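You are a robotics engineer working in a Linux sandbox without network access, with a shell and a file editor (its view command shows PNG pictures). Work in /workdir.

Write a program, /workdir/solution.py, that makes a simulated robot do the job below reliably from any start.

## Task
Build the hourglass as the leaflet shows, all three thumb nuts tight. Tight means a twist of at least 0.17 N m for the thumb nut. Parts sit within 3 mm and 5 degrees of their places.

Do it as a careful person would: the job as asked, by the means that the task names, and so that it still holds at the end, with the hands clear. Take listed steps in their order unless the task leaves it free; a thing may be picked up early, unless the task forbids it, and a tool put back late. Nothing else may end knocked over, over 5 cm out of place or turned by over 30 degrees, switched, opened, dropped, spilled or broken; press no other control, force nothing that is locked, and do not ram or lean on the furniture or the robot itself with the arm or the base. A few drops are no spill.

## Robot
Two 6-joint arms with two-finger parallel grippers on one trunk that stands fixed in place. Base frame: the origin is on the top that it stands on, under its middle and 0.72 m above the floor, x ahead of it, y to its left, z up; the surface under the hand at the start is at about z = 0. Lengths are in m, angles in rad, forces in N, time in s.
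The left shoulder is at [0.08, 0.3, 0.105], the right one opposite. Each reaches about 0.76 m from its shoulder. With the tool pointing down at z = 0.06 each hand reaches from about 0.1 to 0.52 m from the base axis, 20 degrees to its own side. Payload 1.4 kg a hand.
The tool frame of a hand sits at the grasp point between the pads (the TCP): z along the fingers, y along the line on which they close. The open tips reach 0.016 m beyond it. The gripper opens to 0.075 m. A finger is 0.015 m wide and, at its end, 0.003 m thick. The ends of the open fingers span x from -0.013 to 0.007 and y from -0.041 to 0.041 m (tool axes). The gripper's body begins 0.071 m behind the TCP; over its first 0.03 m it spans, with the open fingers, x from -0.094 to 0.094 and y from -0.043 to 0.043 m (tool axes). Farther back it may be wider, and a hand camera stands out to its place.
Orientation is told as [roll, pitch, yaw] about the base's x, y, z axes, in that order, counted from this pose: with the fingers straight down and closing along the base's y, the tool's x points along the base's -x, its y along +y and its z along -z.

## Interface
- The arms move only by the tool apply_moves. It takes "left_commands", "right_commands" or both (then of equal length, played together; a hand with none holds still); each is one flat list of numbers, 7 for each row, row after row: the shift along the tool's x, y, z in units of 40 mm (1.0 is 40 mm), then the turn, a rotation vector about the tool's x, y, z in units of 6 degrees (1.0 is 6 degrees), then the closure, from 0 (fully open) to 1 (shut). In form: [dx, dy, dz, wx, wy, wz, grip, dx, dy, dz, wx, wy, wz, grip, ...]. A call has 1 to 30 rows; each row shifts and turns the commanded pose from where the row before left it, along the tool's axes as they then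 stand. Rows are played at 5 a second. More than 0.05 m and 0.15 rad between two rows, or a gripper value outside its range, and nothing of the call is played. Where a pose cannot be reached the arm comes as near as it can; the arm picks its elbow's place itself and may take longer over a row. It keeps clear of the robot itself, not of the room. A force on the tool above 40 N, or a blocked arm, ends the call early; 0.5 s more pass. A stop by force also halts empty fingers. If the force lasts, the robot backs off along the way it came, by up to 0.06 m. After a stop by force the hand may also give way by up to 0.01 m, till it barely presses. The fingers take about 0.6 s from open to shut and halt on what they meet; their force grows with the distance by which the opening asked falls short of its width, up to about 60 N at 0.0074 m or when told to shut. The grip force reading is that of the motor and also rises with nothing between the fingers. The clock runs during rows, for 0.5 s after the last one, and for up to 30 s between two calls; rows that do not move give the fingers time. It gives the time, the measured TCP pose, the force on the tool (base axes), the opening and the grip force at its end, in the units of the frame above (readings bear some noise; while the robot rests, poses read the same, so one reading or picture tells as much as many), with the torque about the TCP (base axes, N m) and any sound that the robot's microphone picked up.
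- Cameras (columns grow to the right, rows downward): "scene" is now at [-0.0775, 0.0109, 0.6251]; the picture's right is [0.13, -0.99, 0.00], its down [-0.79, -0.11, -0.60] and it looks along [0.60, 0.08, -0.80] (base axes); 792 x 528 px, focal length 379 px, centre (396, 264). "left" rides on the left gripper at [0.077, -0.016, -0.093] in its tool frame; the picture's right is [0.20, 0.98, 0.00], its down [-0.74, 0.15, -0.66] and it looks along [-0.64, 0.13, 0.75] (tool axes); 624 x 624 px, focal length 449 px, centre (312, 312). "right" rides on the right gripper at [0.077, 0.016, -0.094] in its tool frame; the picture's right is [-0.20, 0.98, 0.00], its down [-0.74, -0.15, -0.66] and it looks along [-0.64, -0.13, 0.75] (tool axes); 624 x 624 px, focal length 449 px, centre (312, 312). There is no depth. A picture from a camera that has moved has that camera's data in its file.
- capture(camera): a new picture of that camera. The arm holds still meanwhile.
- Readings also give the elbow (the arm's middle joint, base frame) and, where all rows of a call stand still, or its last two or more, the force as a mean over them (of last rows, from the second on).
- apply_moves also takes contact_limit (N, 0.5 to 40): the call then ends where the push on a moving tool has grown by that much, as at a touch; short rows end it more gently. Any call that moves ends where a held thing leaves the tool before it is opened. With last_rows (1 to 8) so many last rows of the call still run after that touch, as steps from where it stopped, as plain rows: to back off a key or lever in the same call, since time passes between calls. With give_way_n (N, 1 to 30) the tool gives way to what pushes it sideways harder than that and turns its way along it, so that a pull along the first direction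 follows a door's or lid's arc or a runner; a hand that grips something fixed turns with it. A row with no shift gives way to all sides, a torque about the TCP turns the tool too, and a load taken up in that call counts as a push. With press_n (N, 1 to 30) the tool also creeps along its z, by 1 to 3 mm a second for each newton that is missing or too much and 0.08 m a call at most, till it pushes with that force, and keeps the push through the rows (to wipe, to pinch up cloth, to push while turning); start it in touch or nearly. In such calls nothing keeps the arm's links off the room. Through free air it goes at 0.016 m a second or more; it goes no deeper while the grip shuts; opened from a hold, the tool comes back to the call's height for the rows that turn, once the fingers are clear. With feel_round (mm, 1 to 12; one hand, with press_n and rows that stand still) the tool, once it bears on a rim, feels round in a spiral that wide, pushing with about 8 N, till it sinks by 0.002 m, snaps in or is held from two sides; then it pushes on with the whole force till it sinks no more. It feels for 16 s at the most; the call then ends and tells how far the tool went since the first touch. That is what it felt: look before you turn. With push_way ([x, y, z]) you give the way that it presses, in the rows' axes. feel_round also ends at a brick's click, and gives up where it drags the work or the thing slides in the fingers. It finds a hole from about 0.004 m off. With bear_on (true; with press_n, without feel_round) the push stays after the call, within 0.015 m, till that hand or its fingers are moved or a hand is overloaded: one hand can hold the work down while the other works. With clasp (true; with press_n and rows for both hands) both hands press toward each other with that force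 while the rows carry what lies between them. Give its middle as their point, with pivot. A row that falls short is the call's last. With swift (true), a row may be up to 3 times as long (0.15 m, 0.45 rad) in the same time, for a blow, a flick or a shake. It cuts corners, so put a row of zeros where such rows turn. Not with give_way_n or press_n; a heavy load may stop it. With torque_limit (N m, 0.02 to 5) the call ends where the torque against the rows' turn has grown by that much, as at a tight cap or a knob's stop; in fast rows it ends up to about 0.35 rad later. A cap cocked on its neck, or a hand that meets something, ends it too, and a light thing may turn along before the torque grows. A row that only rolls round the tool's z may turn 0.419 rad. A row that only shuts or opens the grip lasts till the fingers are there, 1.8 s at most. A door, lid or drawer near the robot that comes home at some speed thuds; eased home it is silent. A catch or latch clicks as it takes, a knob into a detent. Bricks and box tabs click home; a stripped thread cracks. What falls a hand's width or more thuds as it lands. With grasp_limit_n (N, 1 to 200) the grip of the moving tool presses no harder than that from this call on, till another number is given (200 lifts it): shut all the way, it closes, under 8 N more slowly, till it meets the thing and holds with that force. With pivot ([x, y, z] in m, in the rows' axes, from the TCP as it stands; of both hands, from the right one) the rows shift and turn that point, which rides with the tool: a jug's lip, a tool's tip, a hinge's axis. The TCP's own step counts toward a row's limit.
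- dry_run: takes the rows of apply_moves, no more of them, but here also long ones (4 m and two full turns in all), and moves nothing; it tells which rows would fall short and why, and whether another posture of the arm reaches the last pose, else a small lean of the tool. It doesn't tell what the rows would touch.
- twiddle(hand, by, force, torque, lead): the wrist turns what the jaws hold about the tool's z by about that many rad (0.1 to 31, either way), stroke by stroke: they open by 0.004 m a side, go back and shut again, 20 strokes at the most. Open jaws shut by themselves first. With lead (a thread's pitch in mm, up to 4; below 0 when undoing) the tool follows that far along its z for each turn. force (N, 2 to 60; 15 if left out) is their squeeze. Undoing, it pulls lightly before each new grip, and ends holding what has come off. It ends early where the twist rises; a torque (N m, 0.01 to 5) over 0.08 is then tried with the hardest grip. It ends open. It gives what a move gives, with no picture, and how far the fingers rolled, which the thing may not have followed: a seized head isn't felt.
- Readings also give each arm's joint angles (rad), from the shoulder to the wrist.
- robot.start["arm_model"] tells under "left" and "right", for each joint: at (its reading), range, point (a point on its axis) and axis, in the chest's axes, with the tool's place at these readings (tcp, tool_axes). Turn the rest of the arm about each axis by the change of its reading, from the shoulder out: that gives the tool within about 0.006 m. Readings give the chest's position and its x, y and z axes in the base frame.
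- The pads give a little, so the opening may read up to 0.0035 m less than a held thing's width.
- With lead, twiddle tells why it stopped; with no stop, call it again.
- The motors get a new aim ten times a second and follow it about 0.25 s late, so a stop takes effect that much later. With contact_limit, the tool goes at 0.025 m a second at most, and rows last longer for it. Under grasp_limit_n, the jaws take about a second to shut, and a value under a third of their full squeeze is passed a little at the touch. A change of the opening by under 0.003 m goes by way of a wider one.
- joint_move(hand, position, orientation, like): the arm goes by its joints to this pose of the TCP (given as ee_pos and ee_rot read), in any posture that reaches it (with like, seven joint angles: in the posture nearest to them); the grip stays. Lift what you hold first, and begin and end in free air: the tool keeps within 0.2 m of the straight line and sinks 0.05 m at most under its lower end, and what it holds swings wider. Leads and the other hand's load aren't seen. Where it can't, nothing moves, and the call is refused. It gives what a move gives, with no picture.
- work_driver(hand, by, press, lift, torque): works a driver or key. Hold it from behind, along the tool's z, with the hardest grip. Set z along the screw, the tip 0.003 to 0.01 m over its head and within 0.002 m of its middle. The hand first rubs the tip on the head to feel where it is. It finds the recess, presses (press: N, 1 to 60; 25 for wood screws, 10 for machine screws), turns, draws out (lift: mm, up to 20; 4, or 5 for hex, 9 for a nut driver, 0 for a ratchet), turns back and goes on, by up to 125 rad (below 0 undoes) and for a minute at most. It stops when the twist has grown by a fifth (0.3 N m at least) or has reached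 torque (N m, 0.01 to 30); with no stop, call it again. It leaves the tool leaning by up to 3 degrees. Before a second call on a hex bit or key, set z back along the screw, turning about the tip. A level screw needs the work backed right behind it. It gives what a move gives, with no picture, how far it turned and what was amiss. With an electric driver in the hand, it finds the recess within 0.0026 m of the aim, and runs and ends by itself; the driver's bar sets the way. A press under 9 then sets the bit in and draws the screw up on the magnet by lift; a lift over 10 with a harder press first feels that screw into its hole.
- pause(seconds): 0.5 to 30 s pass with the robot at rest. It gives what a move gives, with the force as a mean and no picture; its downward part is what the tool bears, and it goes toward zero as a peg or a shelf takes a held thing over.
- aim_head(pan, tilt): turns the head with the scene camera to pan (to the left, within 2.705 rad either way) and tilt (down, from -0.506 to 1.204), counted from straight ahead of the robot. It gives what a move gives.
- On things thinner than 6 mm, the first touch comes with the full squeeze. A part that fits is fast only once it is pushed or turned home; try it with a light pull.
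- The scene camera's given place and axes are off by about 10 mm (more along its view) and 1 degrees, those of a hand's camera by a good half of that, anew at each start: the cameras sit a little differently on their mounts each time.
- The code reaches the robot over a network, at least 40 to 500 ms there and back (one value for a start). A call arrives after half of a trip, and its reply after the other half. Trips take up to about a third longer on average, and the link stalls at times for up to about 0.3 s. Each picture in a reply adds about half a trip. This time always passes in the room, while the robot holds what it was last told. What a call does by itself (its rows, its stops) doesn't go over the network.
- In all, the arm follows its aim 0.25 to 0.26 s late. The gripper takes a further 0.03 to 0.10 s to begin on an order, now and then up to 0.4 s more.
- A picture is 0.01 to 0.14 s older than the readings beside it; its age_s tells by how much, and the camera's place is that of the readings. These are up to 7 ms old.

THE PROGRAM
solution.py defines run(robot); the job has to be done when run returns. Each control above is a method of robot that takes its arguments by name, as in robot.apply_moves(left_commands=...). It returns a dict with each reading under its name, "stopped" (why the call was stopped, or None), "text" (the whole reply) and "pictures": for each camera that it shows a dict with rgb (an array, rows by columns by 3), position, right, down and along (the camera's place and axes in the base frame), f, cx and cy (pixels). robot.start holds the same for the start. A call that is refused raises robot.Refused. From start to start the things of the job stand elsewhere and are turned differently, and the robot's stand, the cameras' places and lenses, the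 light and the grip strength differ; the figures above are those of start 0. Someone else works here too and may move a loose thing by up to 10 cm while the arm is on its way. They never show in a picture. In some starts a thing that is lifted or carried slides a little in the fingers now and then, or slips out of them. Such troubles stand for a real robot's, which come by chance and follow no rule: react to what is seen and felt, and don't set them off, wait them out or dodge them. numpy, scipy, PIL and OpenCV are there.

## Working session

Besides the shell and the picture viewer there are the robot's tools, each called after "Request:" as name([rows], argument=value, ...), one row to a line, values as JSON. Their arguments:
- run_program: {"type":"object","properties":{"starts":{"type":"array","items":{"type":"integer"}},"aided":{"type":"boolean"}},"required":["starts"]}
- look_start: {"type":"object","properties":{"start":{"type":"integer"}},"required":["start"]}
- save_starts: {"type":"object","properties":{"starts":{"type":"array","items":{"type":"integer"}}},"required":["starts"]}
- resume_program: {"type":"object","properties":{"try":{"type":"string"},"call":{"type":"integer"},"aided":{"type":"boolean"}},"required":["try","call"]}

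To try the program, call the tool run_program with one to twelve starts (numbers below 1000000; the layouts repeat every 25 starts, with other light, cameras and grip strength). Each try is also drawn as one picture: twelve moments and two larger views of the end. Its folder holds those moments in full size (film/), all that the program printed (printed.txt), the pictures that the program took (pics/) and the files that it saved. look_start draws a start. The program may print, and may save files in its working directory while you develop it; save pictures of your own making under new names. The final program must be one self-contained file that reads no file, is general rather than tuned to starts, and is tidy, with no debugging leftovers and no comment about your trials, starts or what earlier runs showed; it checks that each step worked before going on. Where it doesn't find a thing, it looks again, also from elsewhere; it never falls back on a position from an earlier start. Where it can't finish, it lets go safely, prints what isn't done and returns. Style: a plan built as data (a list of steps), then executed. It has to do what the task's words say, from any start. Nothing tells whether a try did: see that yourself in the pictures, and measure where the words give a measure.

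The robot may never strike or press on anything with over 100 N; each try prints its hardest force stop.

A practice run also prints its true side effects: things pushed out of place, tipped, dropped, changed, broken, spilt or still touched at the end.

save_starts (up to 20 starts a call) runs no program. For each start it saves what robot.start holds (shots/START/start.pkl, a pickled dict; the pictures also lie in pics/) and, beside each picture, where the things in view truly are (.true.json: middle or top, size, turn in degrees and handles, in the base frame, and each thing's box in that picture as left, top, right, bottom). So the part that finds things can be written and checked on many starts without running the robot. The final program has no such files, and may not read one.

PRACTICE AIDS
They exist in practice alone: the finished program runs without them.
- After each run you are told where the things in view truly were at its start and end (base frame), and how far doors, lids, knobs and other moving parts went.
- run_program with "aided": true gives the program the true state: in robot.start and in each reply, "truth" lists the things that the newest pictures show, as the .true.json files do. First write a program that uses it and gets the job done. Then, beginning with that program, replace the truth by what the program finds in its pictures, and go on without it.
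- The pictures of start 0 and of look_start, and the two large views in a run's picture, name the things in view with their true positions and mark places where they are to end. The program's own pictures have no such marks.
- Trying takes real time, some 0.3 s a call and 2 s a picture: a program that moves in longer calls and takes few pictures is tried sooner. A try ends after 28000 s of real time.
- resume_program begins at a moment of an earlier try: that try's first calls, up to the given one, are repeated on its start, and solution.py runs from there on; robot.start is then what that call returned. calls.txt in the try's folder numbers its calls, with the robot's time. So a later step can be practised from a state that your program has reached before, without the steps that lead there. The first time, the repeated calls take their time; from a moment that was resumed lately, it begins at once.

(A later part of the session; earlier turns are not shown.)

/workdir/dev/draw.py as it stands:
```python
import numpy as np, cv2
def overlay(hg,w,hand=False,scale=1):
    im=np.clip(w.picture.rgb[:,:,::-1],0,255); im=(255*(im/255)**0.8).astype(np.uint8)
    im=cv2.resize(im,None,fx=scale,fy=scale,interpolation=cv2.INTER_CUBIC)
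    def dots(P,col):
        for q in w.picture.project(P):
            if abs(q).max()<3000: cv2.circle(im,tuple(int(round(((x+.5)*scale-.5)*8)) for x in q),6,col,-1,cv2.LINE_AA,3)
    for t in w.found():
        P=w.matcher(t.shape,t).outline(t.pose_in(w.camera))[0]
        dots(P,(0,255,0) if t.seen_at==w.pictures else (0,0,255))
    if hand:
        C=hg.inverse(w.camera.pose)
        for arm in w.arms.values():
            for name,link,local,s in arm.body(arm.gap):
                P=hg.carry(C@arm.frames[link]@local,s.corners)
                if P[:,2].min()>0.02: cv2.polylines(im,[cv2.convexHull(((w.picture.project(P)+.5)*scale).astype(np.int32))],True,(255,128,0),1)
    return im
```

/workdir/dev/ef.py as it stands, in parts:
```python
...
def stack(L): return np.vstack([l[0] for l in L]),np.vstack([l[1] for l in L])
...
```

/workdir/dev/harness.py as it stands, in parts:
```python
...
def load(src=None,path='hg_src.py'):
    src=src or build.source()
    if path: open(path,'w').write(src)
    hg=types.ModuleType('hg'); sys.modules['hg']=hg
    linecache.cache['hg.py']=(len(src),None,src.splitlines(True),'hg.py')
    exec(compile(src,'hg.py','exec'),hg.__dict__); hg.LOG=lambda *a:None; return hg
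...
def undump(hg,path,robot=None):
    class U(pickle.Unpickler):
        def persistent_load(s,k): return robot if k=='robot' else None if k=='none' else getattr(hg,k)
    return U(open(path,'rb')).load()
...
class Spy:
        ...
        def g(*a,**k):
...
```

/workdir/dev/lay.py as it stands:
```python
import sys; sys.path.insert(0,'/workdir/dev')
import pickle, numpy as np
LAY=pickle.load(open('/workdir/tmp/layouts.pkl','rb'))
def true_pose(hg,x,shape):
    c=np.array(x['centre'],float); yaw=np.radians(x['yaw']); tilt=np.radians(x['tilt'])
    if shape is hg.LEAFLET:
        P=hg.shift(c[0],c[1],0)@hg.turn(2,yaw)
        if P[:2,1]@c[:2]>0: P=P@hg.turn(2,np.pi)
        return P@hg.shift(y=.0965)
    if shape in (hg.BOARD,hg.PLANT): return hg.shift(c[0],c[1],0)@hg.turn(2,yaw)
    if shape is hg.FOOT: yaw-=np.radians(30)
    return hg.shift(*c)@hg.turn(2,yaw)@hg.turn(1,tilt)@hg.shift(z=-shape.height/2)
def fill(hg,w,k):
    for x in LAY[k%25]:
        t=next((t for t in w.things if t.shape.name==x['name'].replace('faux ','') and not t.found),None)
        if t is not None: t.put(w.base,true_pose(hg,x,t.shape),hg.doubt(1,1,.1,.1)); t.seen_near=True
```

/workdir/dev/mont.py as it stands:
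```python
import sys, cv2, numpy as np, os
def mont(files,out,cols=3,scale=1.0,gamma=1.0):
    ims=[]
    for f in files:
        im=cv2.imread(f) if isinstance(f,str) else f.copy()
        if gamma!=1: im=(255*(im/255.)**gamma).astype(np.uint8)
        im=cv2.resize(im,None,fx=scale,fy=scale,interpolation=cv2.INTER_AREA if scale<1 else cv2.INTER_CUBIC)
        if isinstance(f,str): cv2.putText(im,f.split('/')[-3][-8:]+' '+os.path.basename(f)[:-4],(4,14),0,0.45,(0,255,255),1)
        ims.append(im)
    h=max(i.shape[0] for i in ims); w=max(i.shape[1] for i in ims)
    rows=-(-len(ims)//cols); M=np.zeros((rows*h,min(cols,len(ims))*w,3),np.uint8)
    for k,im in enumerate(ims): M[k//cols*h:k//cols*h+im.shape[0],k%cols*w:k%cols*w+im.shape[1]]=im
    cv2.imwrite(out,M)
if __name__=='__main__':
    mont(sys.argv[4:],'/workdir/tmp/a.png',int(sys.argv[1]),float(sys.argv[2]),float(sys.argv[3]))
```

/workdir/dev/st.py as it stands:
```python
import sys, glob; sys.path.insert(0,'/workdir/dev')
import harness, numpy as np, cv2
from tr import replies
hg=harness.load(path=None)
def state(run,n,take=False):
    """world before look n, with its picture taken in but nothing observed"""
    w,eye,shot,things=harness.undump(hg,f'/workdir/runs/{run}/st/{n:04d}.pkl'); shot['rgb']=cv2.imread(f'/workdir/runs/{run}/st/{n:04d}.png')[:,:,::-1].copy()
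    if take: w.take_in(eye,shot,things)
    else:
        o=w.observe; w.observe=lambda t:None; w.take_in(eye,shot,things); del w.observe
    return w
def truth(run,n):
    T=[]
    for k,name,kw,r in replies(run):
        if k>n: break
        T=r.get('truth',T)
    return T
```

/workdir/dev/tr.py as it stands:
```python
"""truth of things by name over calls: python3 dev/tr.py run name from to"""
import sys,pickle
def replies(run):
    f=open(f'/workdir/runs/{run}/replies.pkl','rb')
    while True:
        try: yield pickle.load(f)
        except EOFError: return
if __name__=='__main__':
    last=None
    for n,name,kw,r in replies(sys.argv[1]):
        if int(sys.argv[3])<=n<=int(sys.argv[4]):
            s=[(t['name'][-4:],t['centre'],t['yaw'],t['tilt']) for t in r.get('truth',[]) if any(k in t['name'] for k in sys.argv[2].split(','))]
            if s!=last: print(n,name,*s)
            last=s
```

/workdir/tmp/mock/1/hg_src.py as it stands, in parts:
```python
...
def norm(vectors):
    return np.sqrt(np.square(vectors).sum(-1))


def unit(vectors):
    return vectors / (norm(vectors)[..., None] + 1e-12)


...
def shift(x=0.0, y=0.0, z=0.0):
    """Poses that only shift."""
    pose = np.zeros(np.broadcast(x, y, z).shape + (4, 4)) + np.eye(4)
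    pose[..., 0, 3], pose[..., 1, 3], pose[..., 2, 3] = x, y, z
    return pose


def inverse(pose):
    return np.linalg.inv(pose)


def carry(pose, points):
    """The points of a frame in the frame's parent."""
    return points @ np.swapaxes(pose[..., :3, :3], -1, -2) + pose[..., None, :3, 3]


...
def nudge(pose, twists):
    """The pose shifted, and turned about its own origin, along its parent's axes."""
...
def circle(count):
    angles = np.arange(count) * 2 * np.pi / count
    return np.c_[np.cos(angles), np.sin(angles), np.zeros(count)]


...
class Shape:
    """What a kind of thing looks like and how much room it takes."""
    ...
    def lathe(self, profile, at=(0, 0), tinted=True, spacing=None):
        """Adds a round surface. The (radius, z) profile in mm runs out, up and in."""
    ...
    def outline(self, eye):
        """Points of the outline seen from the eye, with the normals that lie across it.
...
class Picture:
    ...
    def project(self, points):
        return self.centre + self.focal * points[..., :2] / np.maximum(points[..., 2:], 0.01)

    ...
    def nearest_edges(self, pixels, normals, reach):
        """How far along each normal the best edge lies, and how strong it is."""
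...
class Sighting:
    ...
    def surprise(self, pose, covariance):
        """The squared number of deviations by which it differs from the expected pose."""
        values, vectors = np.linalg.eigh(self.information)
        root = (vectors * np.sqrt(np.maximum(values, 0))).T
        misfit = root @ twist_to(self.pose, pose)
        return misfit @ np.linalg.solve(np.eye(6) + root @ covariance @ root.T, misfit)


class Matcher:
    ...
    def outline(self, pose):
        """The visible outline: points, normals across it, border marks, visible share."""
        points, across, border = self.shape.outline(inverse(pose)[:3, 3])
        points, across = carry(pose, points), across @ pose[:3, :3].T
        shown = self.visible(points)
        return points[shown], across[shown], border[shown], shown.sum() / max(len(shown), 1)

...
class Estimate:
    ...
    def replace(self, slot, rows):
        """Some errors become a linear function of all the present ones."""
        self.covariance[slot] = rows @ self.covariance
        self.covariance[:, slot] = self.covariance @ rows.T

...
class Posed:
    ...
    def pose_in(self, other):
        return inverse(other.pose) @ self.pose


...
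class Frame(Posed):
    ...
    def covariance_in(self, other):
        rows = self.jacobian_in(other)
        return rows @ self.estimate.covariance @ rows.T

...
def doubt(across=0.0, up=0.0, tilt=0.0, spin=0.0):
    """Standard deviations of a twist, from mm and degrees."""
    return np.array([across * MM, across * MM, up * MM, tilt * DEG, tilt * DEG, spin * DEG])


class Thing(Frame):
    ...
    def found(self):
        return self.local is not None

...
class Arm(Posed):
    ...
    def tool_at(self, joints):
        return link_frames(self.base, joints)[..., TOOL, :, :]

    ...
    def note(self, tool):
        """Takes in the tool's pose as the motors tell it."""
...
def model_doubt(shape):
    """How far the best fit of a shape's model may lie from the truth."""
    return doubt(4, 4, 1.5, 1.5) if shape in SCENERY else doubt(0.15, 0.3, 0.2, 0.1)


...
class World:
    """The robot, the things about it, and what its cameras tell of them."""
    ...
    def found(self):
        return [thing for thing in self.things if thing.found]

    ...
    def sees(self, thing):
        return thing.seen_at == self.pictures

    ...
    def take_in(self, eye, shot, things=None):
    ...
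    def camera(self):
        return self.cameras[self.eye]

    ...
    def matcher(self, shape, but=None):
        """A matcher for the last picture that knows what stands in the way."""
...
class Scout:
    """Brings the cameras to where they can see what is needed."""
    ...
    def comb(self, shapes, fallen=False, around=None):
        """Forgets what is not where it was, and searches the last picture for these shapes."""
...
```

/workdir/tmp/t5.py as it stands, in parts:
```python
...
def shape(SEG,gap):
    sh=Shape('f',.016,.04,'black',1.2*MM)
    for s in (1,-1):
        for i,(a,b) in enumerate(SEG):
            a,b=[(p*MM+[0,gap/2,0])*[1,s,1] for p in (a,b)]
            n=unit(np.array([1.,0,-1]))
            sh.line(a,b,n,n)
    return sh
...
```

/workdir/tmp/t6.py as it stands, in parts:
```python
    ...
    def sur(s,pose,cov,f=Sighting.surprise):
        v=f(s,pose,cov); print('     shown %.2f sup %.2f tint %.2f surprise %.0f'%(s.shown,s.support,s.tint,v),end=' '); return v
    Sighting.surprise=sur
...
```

View /workdir/tmp/a.png

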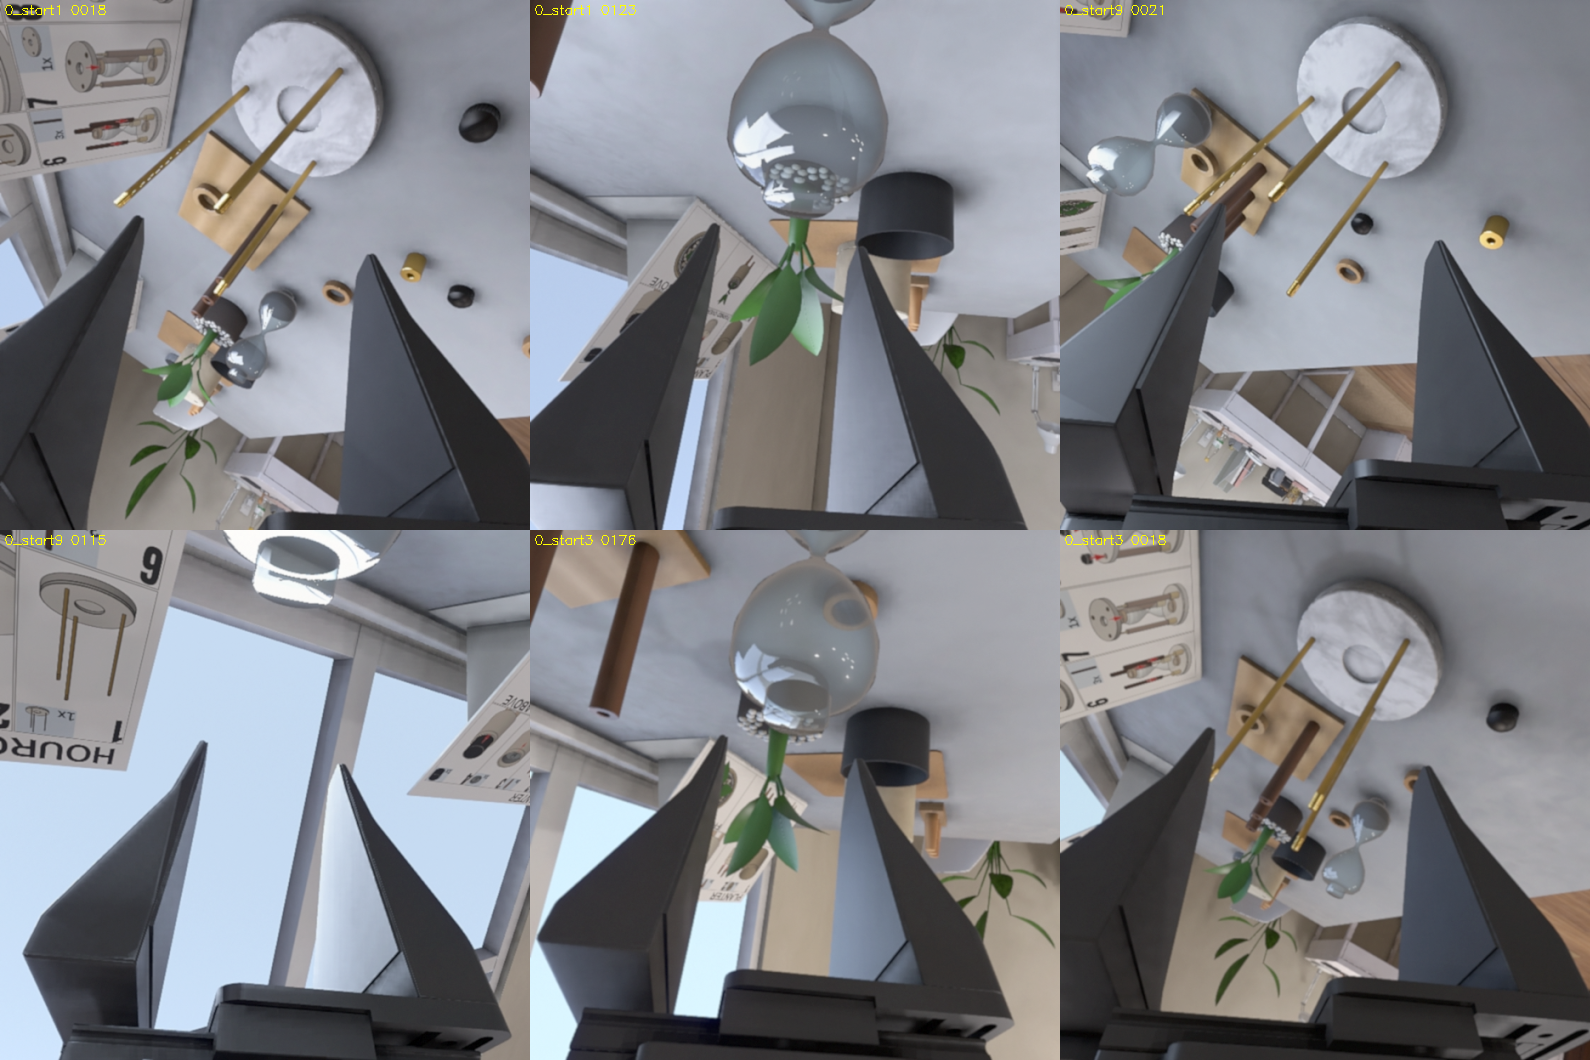

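```bash
cd /workdir; cat > dev/prof.py <<'E'
from st import *; from hg import *
from scipy.optimize import least_squares
from mont import mont
import draw
def sdist(poly,P):
    a,b=poly[:-1],poly[1:]; d=b-a; v=P[...,None,:]-a; t=np.clip(dot(v,d)/dot(d,d),0,1); e=norm(v-t[...,None]*d); i=e.argmin(-1)
    s=np.take_along_axis(v[...,0]*d[:,1]-v[...,1]*d[:,0],i[...,None],-1)[...,0]
    return e.min(-1)*np.sign(s)
def fitprofile(views,profile,x0,sig,spacing=3,reaches=(8,5,3,2,2),posesig=doubt(3,1.5,.4),only_border=True):
    """views: (world,pose of thing in base); profile(x)->mm polyline"""
    x=np.array(x0,float); tw=np.zeros((len(views),6)); n=len(x)
    for reach in reaches:
        sh=Shape('x',.1,.1,'sand',spacing*MM).lathe(profile(x)); rays=[]
        for (w,pose,but),t in zip(views,tw):
            pc=inverse(w.camera.pose)@nudge(pose,t*posesig); p,ac,b,_=w.matcher(sh,but).outline(pc); p,ac=p[b],ac[b]
            q=w.picture.project(p); nn=unit(ac[:,:2]); off,s=w.picture.nearest_edges(q,nn,reach); q=(q+off[:,None]*nn)[s>.2]
            rays.append((unit(np.c_[(q-w.picture.centre)/w.picture.focal,np.ones(len(q))]),norm(p[s>.2])))
        def res(z):
            out=[(z[:n]-x0)/sig,z[n:]]; poly=np.array(profile(z[:n]),float)
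            for (w,pose,_),t,(r,d) in zip(views,z[n:].reshape(-1,6),rays):
                M=inverse(nudge(pose,t*posesig))@w.camera.pose
                P=carry(M,(r[:,None]*(d[:,None]+np.linspace(-.012,.012,25))[...,None]).reshape(-1,3)).reshape(len(r),25,3)*1000
                out.append(sdist(poly,np.stack([norm(P[...,:2]),P[...,2]],-1)).min(1)/1000/d*w.picture.focal/.5)
            return np.concatenate(out)
        o=least_squares(res,np.r_[x,tw.ravel()],loss='soft_l1',max_nfev=8); x,tw=o.x[:n],o.x[n:].reshape(-1,6)
        print(reach,x.round(1),'med px %.2f'%np.median(abs(o.fun[n+tw.size:])*.5))
    print((tw*posesig*1000).round(1))
    ims=[]
    for (w,pose,but),t in zip(views,tw):
        sh=Shape('x',.1,.1,'sand',spacing*MM).lathe(profile(x)); p=w.matcher(sh,but).outline(inverse(w.camera.pose)@nudge(pose,t*posesig))[0]; q=w.picture.project(p)
        c=q.mean(0); h=max(abs(q-c).max()*1.15,20); s=260/h; M=np.float32([[s,0,260-s*c[0]],[0,s,260-s*c[1]]])
        im=cv2.warpAffine((255*(w.picture.rgb[:,:,::-1]/255)**.8).astype(np.uint8),M,(520,520),flags=cv2.INTER_CUBIC)
        for u in (q-c)*s+260: cv2.circle(im,tuple(int(round(v*8)) for v in u),9,(0,255,0),-1,cv2.LINE_AA,3)
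        ims.append(im)
    mont(ims,'/workdir/tmp/a.png',3); return x
E
cat > tmp/b2.py <<'E'
import sys; sys.path.insert(0,'/workdir/dev')
from prof import *
V=[]
for run,ns,c in (('010_start1',(114,123,18),(.5375,.4325,0)),('010_start3',(176,18,25),(.475,.387,0)),('010_start9',(21,115,18),(.634,.259,.008))):
    for n in ns:
        w=state(run,n); T=truth(run,n)
        f=[t for t in T if 'foot' in t['name']] or [t for t in truth(run,14) if 'foot' in t['name']]
        off=(w.foot.middle-f[0]['centre'])*[1,1,0] if run[-1]!='1' else 0
        V.append((w,shift(*np.array(c)+off),w.bulb))
def profile(x):
    half=[(0,0),(x[0],0),(12,x[1]),(12,x[2])]+list(x[3:-2].reshape(-1,2))+[(x[-2],x[-1])]
    return half+[(r,152-z) for r,z in half[::-1]]
fitprofile(V,profile,[10.5,1.5,10, 21,14, 27,23, 27.7,37, 21,54, 9.5,68, 3.5,73],3)
E
time python3 tmp/b2.py
```

```text
8 [10.3  2.5 14.6 22.1 13.7 27.9 23.6 28.  36.4 19.5 55.9  8.2 66.6  2.7 72.3] med px 1.20
5 [11.   3.1 19.4 22.8 13.7 28.1 23.7 28.1 36.3 18.6 54.9  8.  66.3  3.2 72.5] med px 0.73
3 [11.   3.1 19.4 22.9 13.7 28.1 23.7 28.1 36.3 18.6 54.9  8.  66.3  3.1 72.5] med px 0.63
2 [11.   3.1 19.5 22.9 13.7 28.1 23.7 28.1 36.3 18.6 54.9  8.  66.3  3.1 72.5] med px 0.56
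2 [11.   3.1 19.5 22.9 13.7 28.1 23.7 28.1 36.3 18.6 54.9  8.  66.3  3.1 72.5] med px 0.57
[[ -0.4   4.3  -0.6  17.1  -2.5  -0. ]
 [  0.1   3.1  -0.4  11.4  -1.4  -0. ]
 [  5.2  -2.5   1.9 -18.7 -22.3  -0. ]
 [  3.6   1.3  -0.4   7.9 -11.4  -0. ]
 [  1.1   7.4   4.1   3.2   6.4   0. ]
 [  3.8   2.6  -4.   12.7  -1.4   0. ]
 [  0.9  -0.6   3.   -4.9   3.1  -0. ]
 [ -4.2   0.8  -0.4  -6.6  -4.3  -0. ]
 [  2.    3.7  -1.9  -5.6   0.1   0. ]]
real	1m10.470s
user	1m9.578s
sys	0m0.278s
```

View /workdir/tmp/a.png

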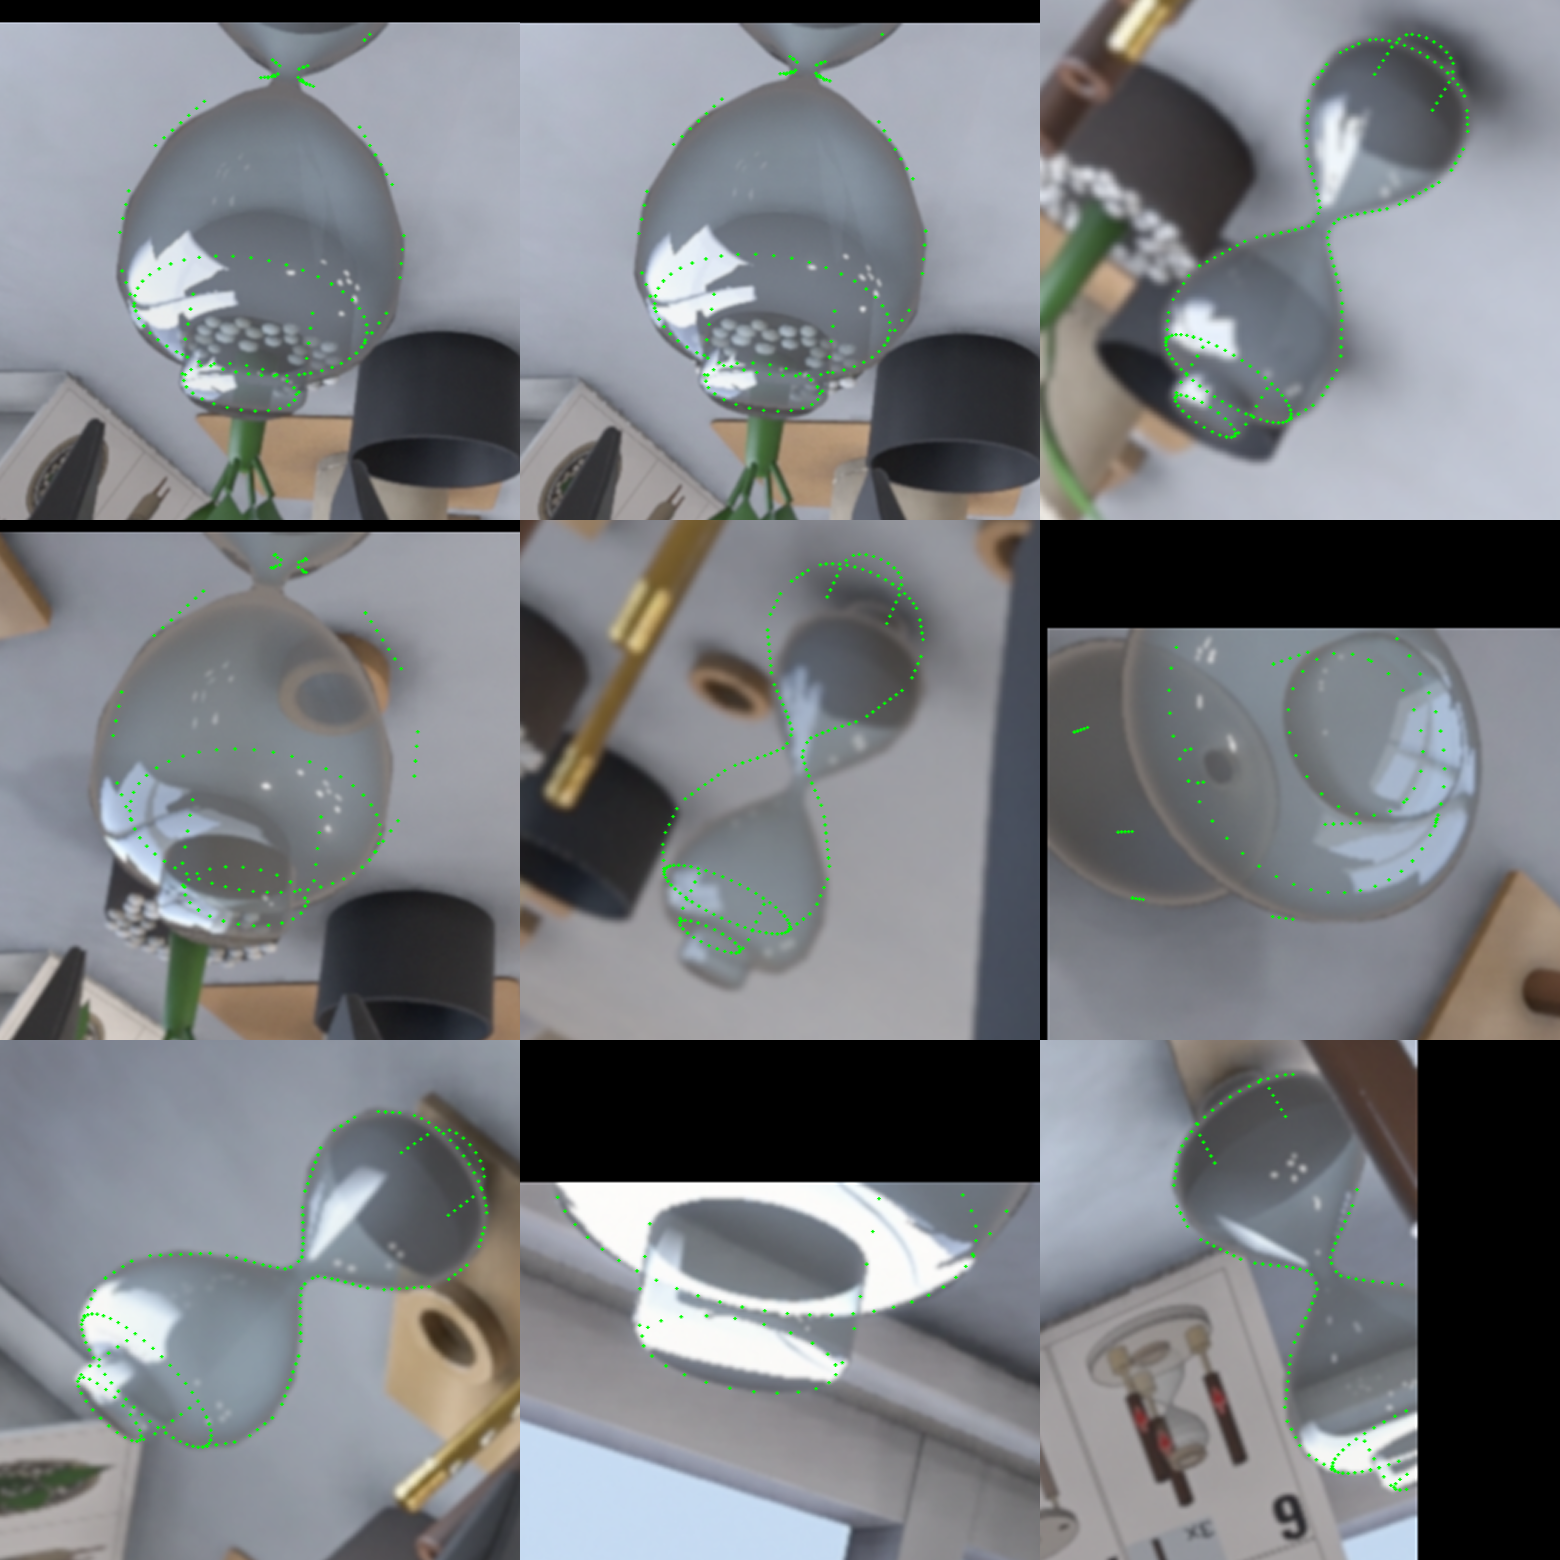

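```bash
cd /workdir; grep -E "look|discover|forget|===|PRINT" runs/010_start3/trace.txt | head -32 | cut -c1-250; cat > tmp/b3.py <<'E'
import sys; sys.path.insert(0,'/workdir/dev')
from prof import *
w=state('010_start1',114); P=w.picture
pts=np.array([(470,120),(468,135),(463,148),(430,160),(400,172),(330,205),(265,238),(225,275),(180,342),(138,410),(124,500),(112,590),(135,660),(160,708),(185,750),(225,774),(260,792),(258,820),(256,845),(275,878),(330,908),(440,922),
(538,128),(536,145),(540,160),(570,176),(600,195),(652,250),(705,305),(728,345),(752,422),(775,500),(768,600),(750,690),(712,745),(670,790),(610,820),(552,838),(548,875),(520,905),(345,0),(380,38),(420,75),(465,108),(545,122),(590,105),(630,85),(685,45),(738,0)])
u=(pts+.5)/3.5-.5+[200,0]; rays=unit(np.c_[(u-P.centre)/P.focal,np.ones(len(u))]); pose=shift(.5375,.4325,0)
def profile(x):
    half=[(0,0),(x[0],0),(12,x[1]),(12,x[2])]+list(x[3:-2].reshape(-1,2))+[(x[-2],x[-1])]
    return half+[(r,152-z) for r,z in half[::-1]]
x0=np.array([10.5,1.5,11, 22,14, 27.5,24, 27.7,37, 21,54, 9.5,68, 3.3,73]); ps=doubt(4,1.5,.3,.1)
def res(z):
    M=inverse(nudge(pose,z[-6:]*ps))@w.camera.pose; Q=carry(M,(rays[:,None]*np.linspace(.08,.22,281)[:,None]).reshape(-1,3)).reshape(len(rays),-1,3)*1000
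    return np.r_[sdist(np.array(profile(z[:-6])),np.stack([norm(Q[...,:2]),Q[...,2]],-1)).min(1)/.2,(z[:-6]-x0)/3,z[-6:]]
o=least_squares(res,np.r_[x0,np.zeros(6)]); print(o.x[:-6].round(1).tolist(),o.x[-6:]*ps*1000); print((o.fun[:len(u)]*.2).round(1))
E
python3 tmp/b3.py
```

```text
   0    0.0 === step 0 lift the hands clear
   0    0.0   look scene cpu 0.1
   0    0.0   discover foot cpu 1.2 [391. 137.  92.](-5,-5,0)
   0    0.0   discover top cpu 1.1 [171. -67.   6.](-9,-5,0)
   0    0.0   discover leaflet cpu 3.0 [499.  -7. 133.](-6,-8,0)
   2   13.1 === step 1 find the parts
   4   14.8    look scene cpu 0.3 foot(3,-6,-0) top(0,-5,0) leaf(5,-9,0)
   4   14.8    discover column cpu 0.5 [552. 260.  66.](6,-6,-1) [597. 301.  67.](7,-6,-0) [596. 301.  67.](6,-6,0)
   4   14.8    discover board cpu 0.8 [578. 230.   4.](5,-7,0)
   4   14.8    discover bulb cpu 0.9 [480. 382.  77.](5,-5,1)
   6   20.2    look scene cpu 0.3 foot(2,-1,-0) top(1,-1,0) leaf(6,-3,0) boar(3,-1,0) colu(0,-1,2)
  10   32.7    look scene cpu 0.8 foot(2,-1,-0) top(1,-1,0) leaf(785,515,0) boar bulb(2,0,2) colu(-2,-2,3) colu(3,-0,0) colu(3,-0,0)
  10   32.7    discover ring cpu 0.8 [393. 323.   6.](2,1,-0)
  10   32.7    discover collar cpu 0.7 [162. 104.  13.](1,-0,-0) [280.   5.  13.](1,-1,-0) [359. -40.  13.](2,-2,-0)
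  10   32.7    discover nut cpu 0.7 [87. 30.  9.](1,-1,0) [235.  36.   9.](-4,-3,-0) [284. 210.   9.](-4,-5,-0)
  12   38.0    look scene cpu 0.7 foot(2,-1,-0) top(1,-1,0) leaf(785,515,0) boar bulb(1,0,2) colu(-2,-2,4) coll(1,-0,-0) nut(1,-1,0) colu(3,0,0) coll(1,-1,-0) nut(-4,-2,-0) colu(3,-0,0) coll(2,-1,-1) nut(-4,-5,-0) ring(2,1,-0)
  14   41.9    look scene cpu 0.7 foot(1,-1,-0) top(0,-1,0) leaf boar bulb(1,0,2) colu(-3,-2,4) coll(0,0,-0) nut(1,-1,0) colu(2,0,0) coll(1,-1,-0) nut(-5,-1,-0) colu(2,-0,1) coll(2,-1,-0) nut(-4,-4,-0) ring(2,1,0)
  16   48.4    look left cpu 0.7 foot(2,-2,-0) leaf(6,-5,0) boar(3,-2,0) !bulb(3,-1,2) colu(1,-2,2) coll(1,-2,-0) nut(1,-3,-0) coll(2,-3,-1) nut(3,-2,-0) ring(3,-1,-0)
  18   56.5    look left cpu 1.3 foot(10,-0,-0) boar(5,-9,0) bulb(7,-6,1) !colu(4,-8,2) colu(4,-9,2) nut(5,-6,-0) ring(6,-5,0)
  18   56.5   discover ring cpu 0.9 [574. 437.   6.](6,-12,-0)
  21   67.6    look left cpu 0.4 foot(5,-6,-0) top(0,-6,0) leaf(785,506,0) coll(3,-4,-1) coll(2,-7,-0) nut(2,-7,-0) coll(2,-8,-1) nut(6,-6,-0)
  23   72.6    look left cpu 0.2 top(1,-6,0) coll(5,-2,-1) nut(2,-4,-0) coll(5,-6,-0) nut(5,-6,0)
  25   80.3    look left cpu 0.3 boar(7,-12,0) bulb(9,-9,2) colu(6,-10,2) colu(7,-11,2) colu(7,-11,2)
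  25   80.3 === step 2 lay a cork ring in the foot's recess
  29   97.6   look left cpu 0.2 nut(7,-8,-0) ring(10,-8,0)
  31  100.4   look left cpu 0.2 ring(10,-8,0)
  34  104.2   look left cpu 0.2 ring(10,-8,0)
  37  110.2   look left cpu 0.3 ring(10,-9,1)
  40  124.5   look left cpu 0.4 foot(7,-11,-1) nut(4,-8,0) coll(3,-12,-1) ring(5,-11,1 t1/2)
  44  133.9   look left cpu 0.5 coll(4,-9,-1) nut(4,-8,0) ring(6,-11,1)
  48  146.0   look left cpu 0.5 coll(3,-12,-0) ring(5,-12,-2)
  53  157.3   look left cpu 0.5 foot(7,-11,-1) ring(5,-12,-0)
[10.1, 1.0, 11.1, 23.4, 14.1, 27.7, 21.3, 28.2, 34.3, 23.7, 47.0, 9.4, 65.3, 3.2, 72.2] [-0.347  2.823  1.857  1.515 -2.006 -0.   ]
[ 0.  -0.  -0.2 -0.3 -0.2 -0.2 -0.1  0.2  0.1  0.1 -0.1 -0.1 -0.  -0.3  0.3 -0.  -0.   0.4  0.2  0.2  0.2 -0.2  0.   0.1 -0.2  0.2  0.6 -0.  -0.   0.1 -0.1 -0.1  0.1 -0.   0.2 -0.  -0.1  0.1  0.2 -0.3  0.1  0.1  0.1
 -0.2  0.   0.2  0.1 -0.6  0.1]
```

```bash
cd /workdir; python3 dev/mont.py 3 0.85 1 runs/010_start3/ov/{0016,0018,0021,0023,0025,0040}.jpg
```

```text
(no output)
```

View /workdir/tmp/a.png

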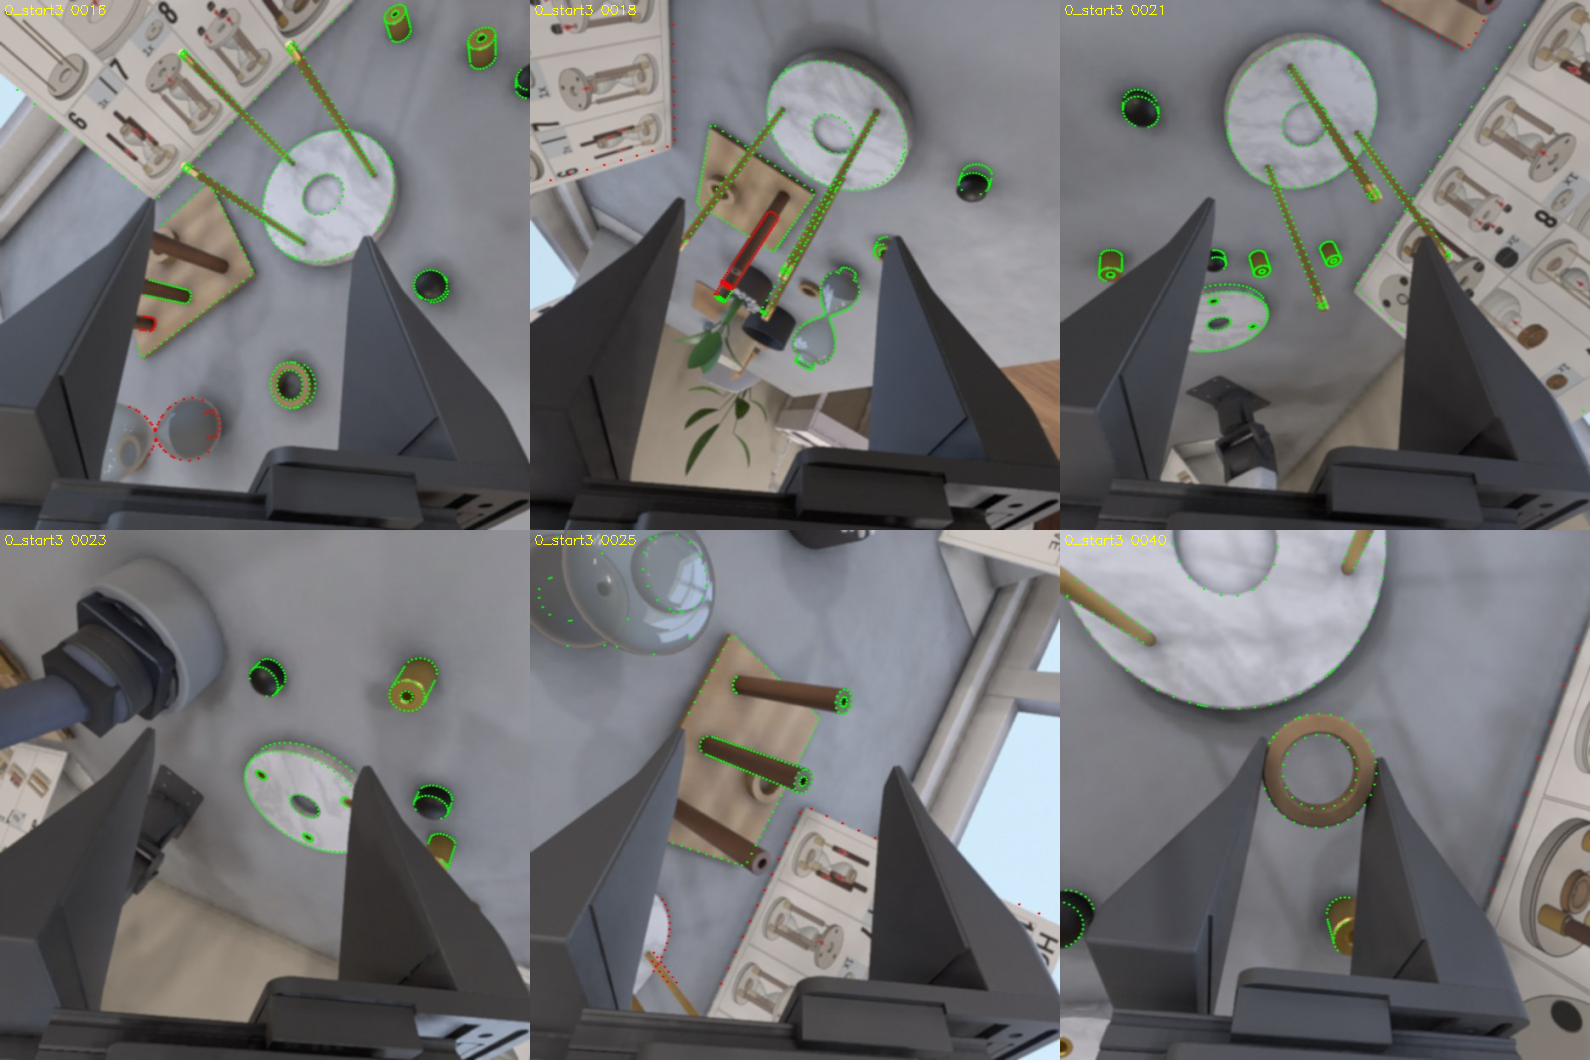

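```bash
cd /workdir; cat > dev/sv.py <<'E'
"""replay of the survey's pictures: python3 dev/sv.py run last verbose"""
import sys; sys.path.insert(0,'/workdir/dev')
from st import *; from hg import *
import pickle, glob, draw, time
from lay import LAY, true_pose
run=sys.argv[1]; last=int(sys.argv[2]); V=len(sys.argv)>3; k=int(run.split('start')[1])%25
ns=[n for n in sorted(int(f[-8:-4]) for f in glob.glob(f'/workdir/runs/{run}/st/*.pkl')) if n<=last]
def get(n):
    w,eye,shot,things=harness.undump(hg,f'/workdir/runs/{run}/st/{n:04d}.pkl'); shot['rgb']=cv2.imread(f'/workdir/runs/{run}/st/{n:04d}.png')[:,:,::-1].copy(); return w,eye,shot
class R: start=pickle.load(open(f'/workdir/shots/{k}/start.pkl','rb'))
w=World(R); sc=Scout(w,{})
def err(t):
    T=[x for x in LAY[k] if x['name'].replace('faux ','')==t.shape.name]
    if not T or not t.found: return ''
    x=min(T,key=lambda x:norm(np.array(x['centre'])-t.middle)); e=(t.pose-true_pose(hg,x,t.shape))[:3,3] if t.shape in SCENERY else t.middle-x['centre']
    return '%s(%.0f,%.0f,%.0f)'%(t.shape.name.split()[-1][:4],*e*1000)
acc=World.accept
def accept(s,t,g):
    su=g.surprise(t.pose_in(s.camera),t.covariance_in(s.camera)+np.diag(model_doubt(t.shape)**2)); acc(s,t,g)
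    if V: print('      ',err(t),'shown %.2f sup %.2f tint %.2f surprise %.0f'%(g.shown,g.support,g.tint,su),err(w.foot))
World.accept=accept
for i,n in enumerate(ns):
    o,eye,shot=get(n); c=time.process_time()
    for side,a in w.arms.items(): a.gap=o.arms[side].gap; a.note(a.tool_at(o.arms[side].motors))
    w.take_in(eye,shot); sc.comb(SEARCH_ORDER[:3] if i==0 else SEARCH_ORDER[:6] if i<3 else SEARCH_ORDER)
    print(n,eye,'%.1fs'%(time.process_time()-c),*[('' if w.sees(t) else '!' if t.misses else '~')+err(t) for t in w.found()])
    cv2.imwrite(f'/workdir/tmp/ov{n:04d}.jpg',draw.overlay(hg,w))
print(np.degrees(w.arms['left'].errors).round(2),((w.arms['left'].camera.local-w.arms['left'].mount)[:3,3]*1000).round(1))
E
python3 dev/sv.py 010_start3 25 v | sed -n '/^14 scene/,$p' | cut -c1-260
```

```text
14 scene 1.4s foot(1,-1,-0) top(0,-1,0) leaf(6,-3,0) boar(3,-0,-0) bulb(1,0,2) colu(-3,-2,4) coll(0,0,-0) nut(1,-1,0) colu(2,0,0) coll(1,-1,-0) nut(-5,-1,-0) colu(2,-0,1) coll(2,-1,-0) nut(-4,-4,-0) ring(2,1,0)
       foot(2,-2,-0) shown 0.98 sup 0.88 tint 0.69 surprise 6 foot(2,-2,-0)
       leaf(6,-5,0) shown 0.32 sup 0.94 tint 0.65 surprise 0 foot(2,-2,-0)
       boar(3,-2,-0) shown 0.64 sup 0.96 tint 0.80 surprise 0 foot(2,-2,-0)
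       colu(1,-3,2) shown 0.40 sup 0.99 tint 0.85 surprise 3 foot(2,-2,-0)
       coll(1,-2,-0) shown 1.00 sup 0.84 tint 0.84 surprise 3 foot(2,-2,-0)
       nut(1,-3,-0) shown 0.40 sup 0.86 tint 0.42 surprise 1 foot(2,-2,-0)
       coll(2,-3,-1) shown 1.00 sup 0.85 tint 0.85 surprise 3 foot(2,-2,-0)
       nut(3,-2,-0) shown 1.00 sup 0.91 tint 0.59 surprise 2 foot(2,-2,-0)
       ring(3,-1,-0) shown 1.00 sup 0.95 tint 0.89 surprise 0 foot(2,-2,-0)
16 left 1.6s foot(2,-2,-0) ~top(0,-2,0) leaf(6,-5,0) boar(3,-2,0) !bulb(3,-1,2) colu(1,-2,2) ~coll(1,-1,-0) ~nut(1,-2,0) ~colu(4,-2,0) coll(1,-2,-0) nut(1,-3,-0) ~colu(4,-2,1) coll(2,-3,-1) nut(3,-2,-0) ring(3,-1,-0)
       foot(13,20,-0) shown 0.95 sup 0.61 tint 0.83 surprise 5 foot(13,20,-0)
       boar(4,-4,0) shown 0.94 sup 0.89 tint 0.75 surprise 12 foot(13,13,-0)
       bulb(2,-7,6) shown 1.00 sup 0.59 tint 0.57 surprise 14 foot(12,6,-0)
       colu(0,-10,5) shown 0.62 sup 0.56 tint 0.55 surprise 23 foot(11,2,-0)
       nut(5,-6,0) shown 1.00 sup 0.68 tint 0.60 surprise 3 foot(11,0,-0)
       ring(6,-5,0) shown 0.30 sup 0.83 tint 0.49 surprise 32 foot(10,-0,-0)
       ring(182,114,-0) shown 0.94 sup 0.80 tint 0.37 surprise 0 foot(10,-0,-0)
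18 left 1.4s foot(10,-0,-0) ~top(0,-5,0) ~leaf(6,-11,0) boar(5,-9,0) bulb(7,-7,1) !colu(4,-9,2) ~coll(2,-4,-0) ~nut(1,-4,0) colu(4,-9,2) ~coll(2,-6,-0) ~nut(2,-7,-0) ~colu(7,-8,0) ~coll(1,-7,-1) nut(5,-6,-0) ring(6,-5,0) ring(182,114,-0)
       foot(4,1,-0) shown 0.96 sup 0.80 tint 0.71 surprise 11 foot(4,1,-0)
       top(0,-5,0) shown 0.66 sup 0.87 tint 0.01 surprise 5 foot(3,-1,-0)
       leaf(6,-11,0) shown 0.36 sup 0.96 tint 0.73 surprise 2 foot(3,-1,-0)
       coll(2,-3,-1) shown 0.94 sup 0.71 tint 0.76 surprise 31 foot(4,-4,-0)
       coll(2,-6,-0) shown 1.00 sup 0.78 tint 0.67 surprise 2 foot(4,-4,-0)
       nut(2,-7,-0) shown 0.52 sup 0.86 tint 0.75 surprise 4 foot(5,-5,-0)
       coll(2,-8,-1) shown 1.00 sup 0.80 tint 0.72 surprise 7 foot(5,-5,-0)
       nut(6,-6,-0) shown 1.00 sup 0.80 tint 0.75 surprise 14 foot(5,-6,-0)
21 left 0.4s foot(5,-6,-0) top(0,-6,0) leaf(6,-12,0) ~boar(6,-10,0) ~bulb(9,-7,1) !colu(5,-9,2) coll(3,-4,-1) ~nut(2,-4,0) ~colu(6,-10,2) coll(2,-7,-0) nut(2,-7,-0) ~colu(8,-9,1) coll(2,-8,-1) nut(6,-6,-0) ~ring(8,-6,0) ~ring(185,115,-0)
       top(0,-6,0) shown 0.76 sup 0.87 tint 0.06 surprise 11 foot(6,-7,-0)
       coll(6,-1,-1) shown 1.00 sup 0.80 tint 0.88 surprise 1 foot(6,-7,-0)
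       nut(2,-4,-0) shown 1.00 sup 0.88 tint 0.71 surprise 6 foot(6,-7,-0)
       coll(5,-5,-0) shown 0.42 sup 0.80 tint 0.82 surprise 0 foot(6,-7,-0)
       nut(5,-5,0) shown 1.00 sup 0.84 tint 0.52 surprise 1 foot(6,-7,-0)
23 left 0.3s ~foot(6,-7,-0) top(1,-6,0) ~leaf(6,-13,0) ~boar(7,-11,0) ~bulb(9,-8,1) !colu(5,-10,3) coll(5,-2,-1) nut(2,-4,-0) ~colu(7,-11,2) coll(5,-5,-0) nut(5,-5,0) ~colu(9,-10,1) ~coll(2,-9,-1) ~nut(6,-7,-0) ~ring(8,-6,0) ~ring(186,114,-0)
       boar(7,-11,0) shown 0.64 sup 0.83 tint 0.72 surprise 1 foot(6,-7,-0)
       bulb(10,-7,1) shown 0.90 sup 0.53 tint 0.00 surprise 1 foot(6,-7,-0)
       colu(7,-10,1) shown 1.00 sup 0.93 tint 0.69 surprise 15 foot(6,-7,-0)
       colu(7,-11,2) shown 1.00 sup 0.95 tint 0.45 surprise 3 foot(6,-7,-0)
       colu(7,-11,2) shown 0.35 sup 0.88 tint 0.45 surprise 2 foot(6,-7,-0)
25 left 0.4s ~foot(6,-7,-0) ~top(1,-6,0) ~leaf(6,-13,0) boar(6,-11,0) bulb(9,-9,2) colu(6,-10,2) ~coll(5,-2,-1) ~nut(2,-4,-0) colu(7,-11,2) ~coll(5,-6,-0) ~nut(5,-6,0) colu(7,-11,2) ~coll(2,-9,-1) ~nut(6,-7,-0) ~ring(8,-7,0) ~ring(186,114,-0)
[[-0.69 -1.48 -1.48 -1.76  2.24  1.96]
 [-0.16 -0.05  0.1   0.1   0.15  0.2 ]
 [ 0.   -0.01  0.25  0.79  1.28 -0.08]] [ 2.8  0.6 -4.1]
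```

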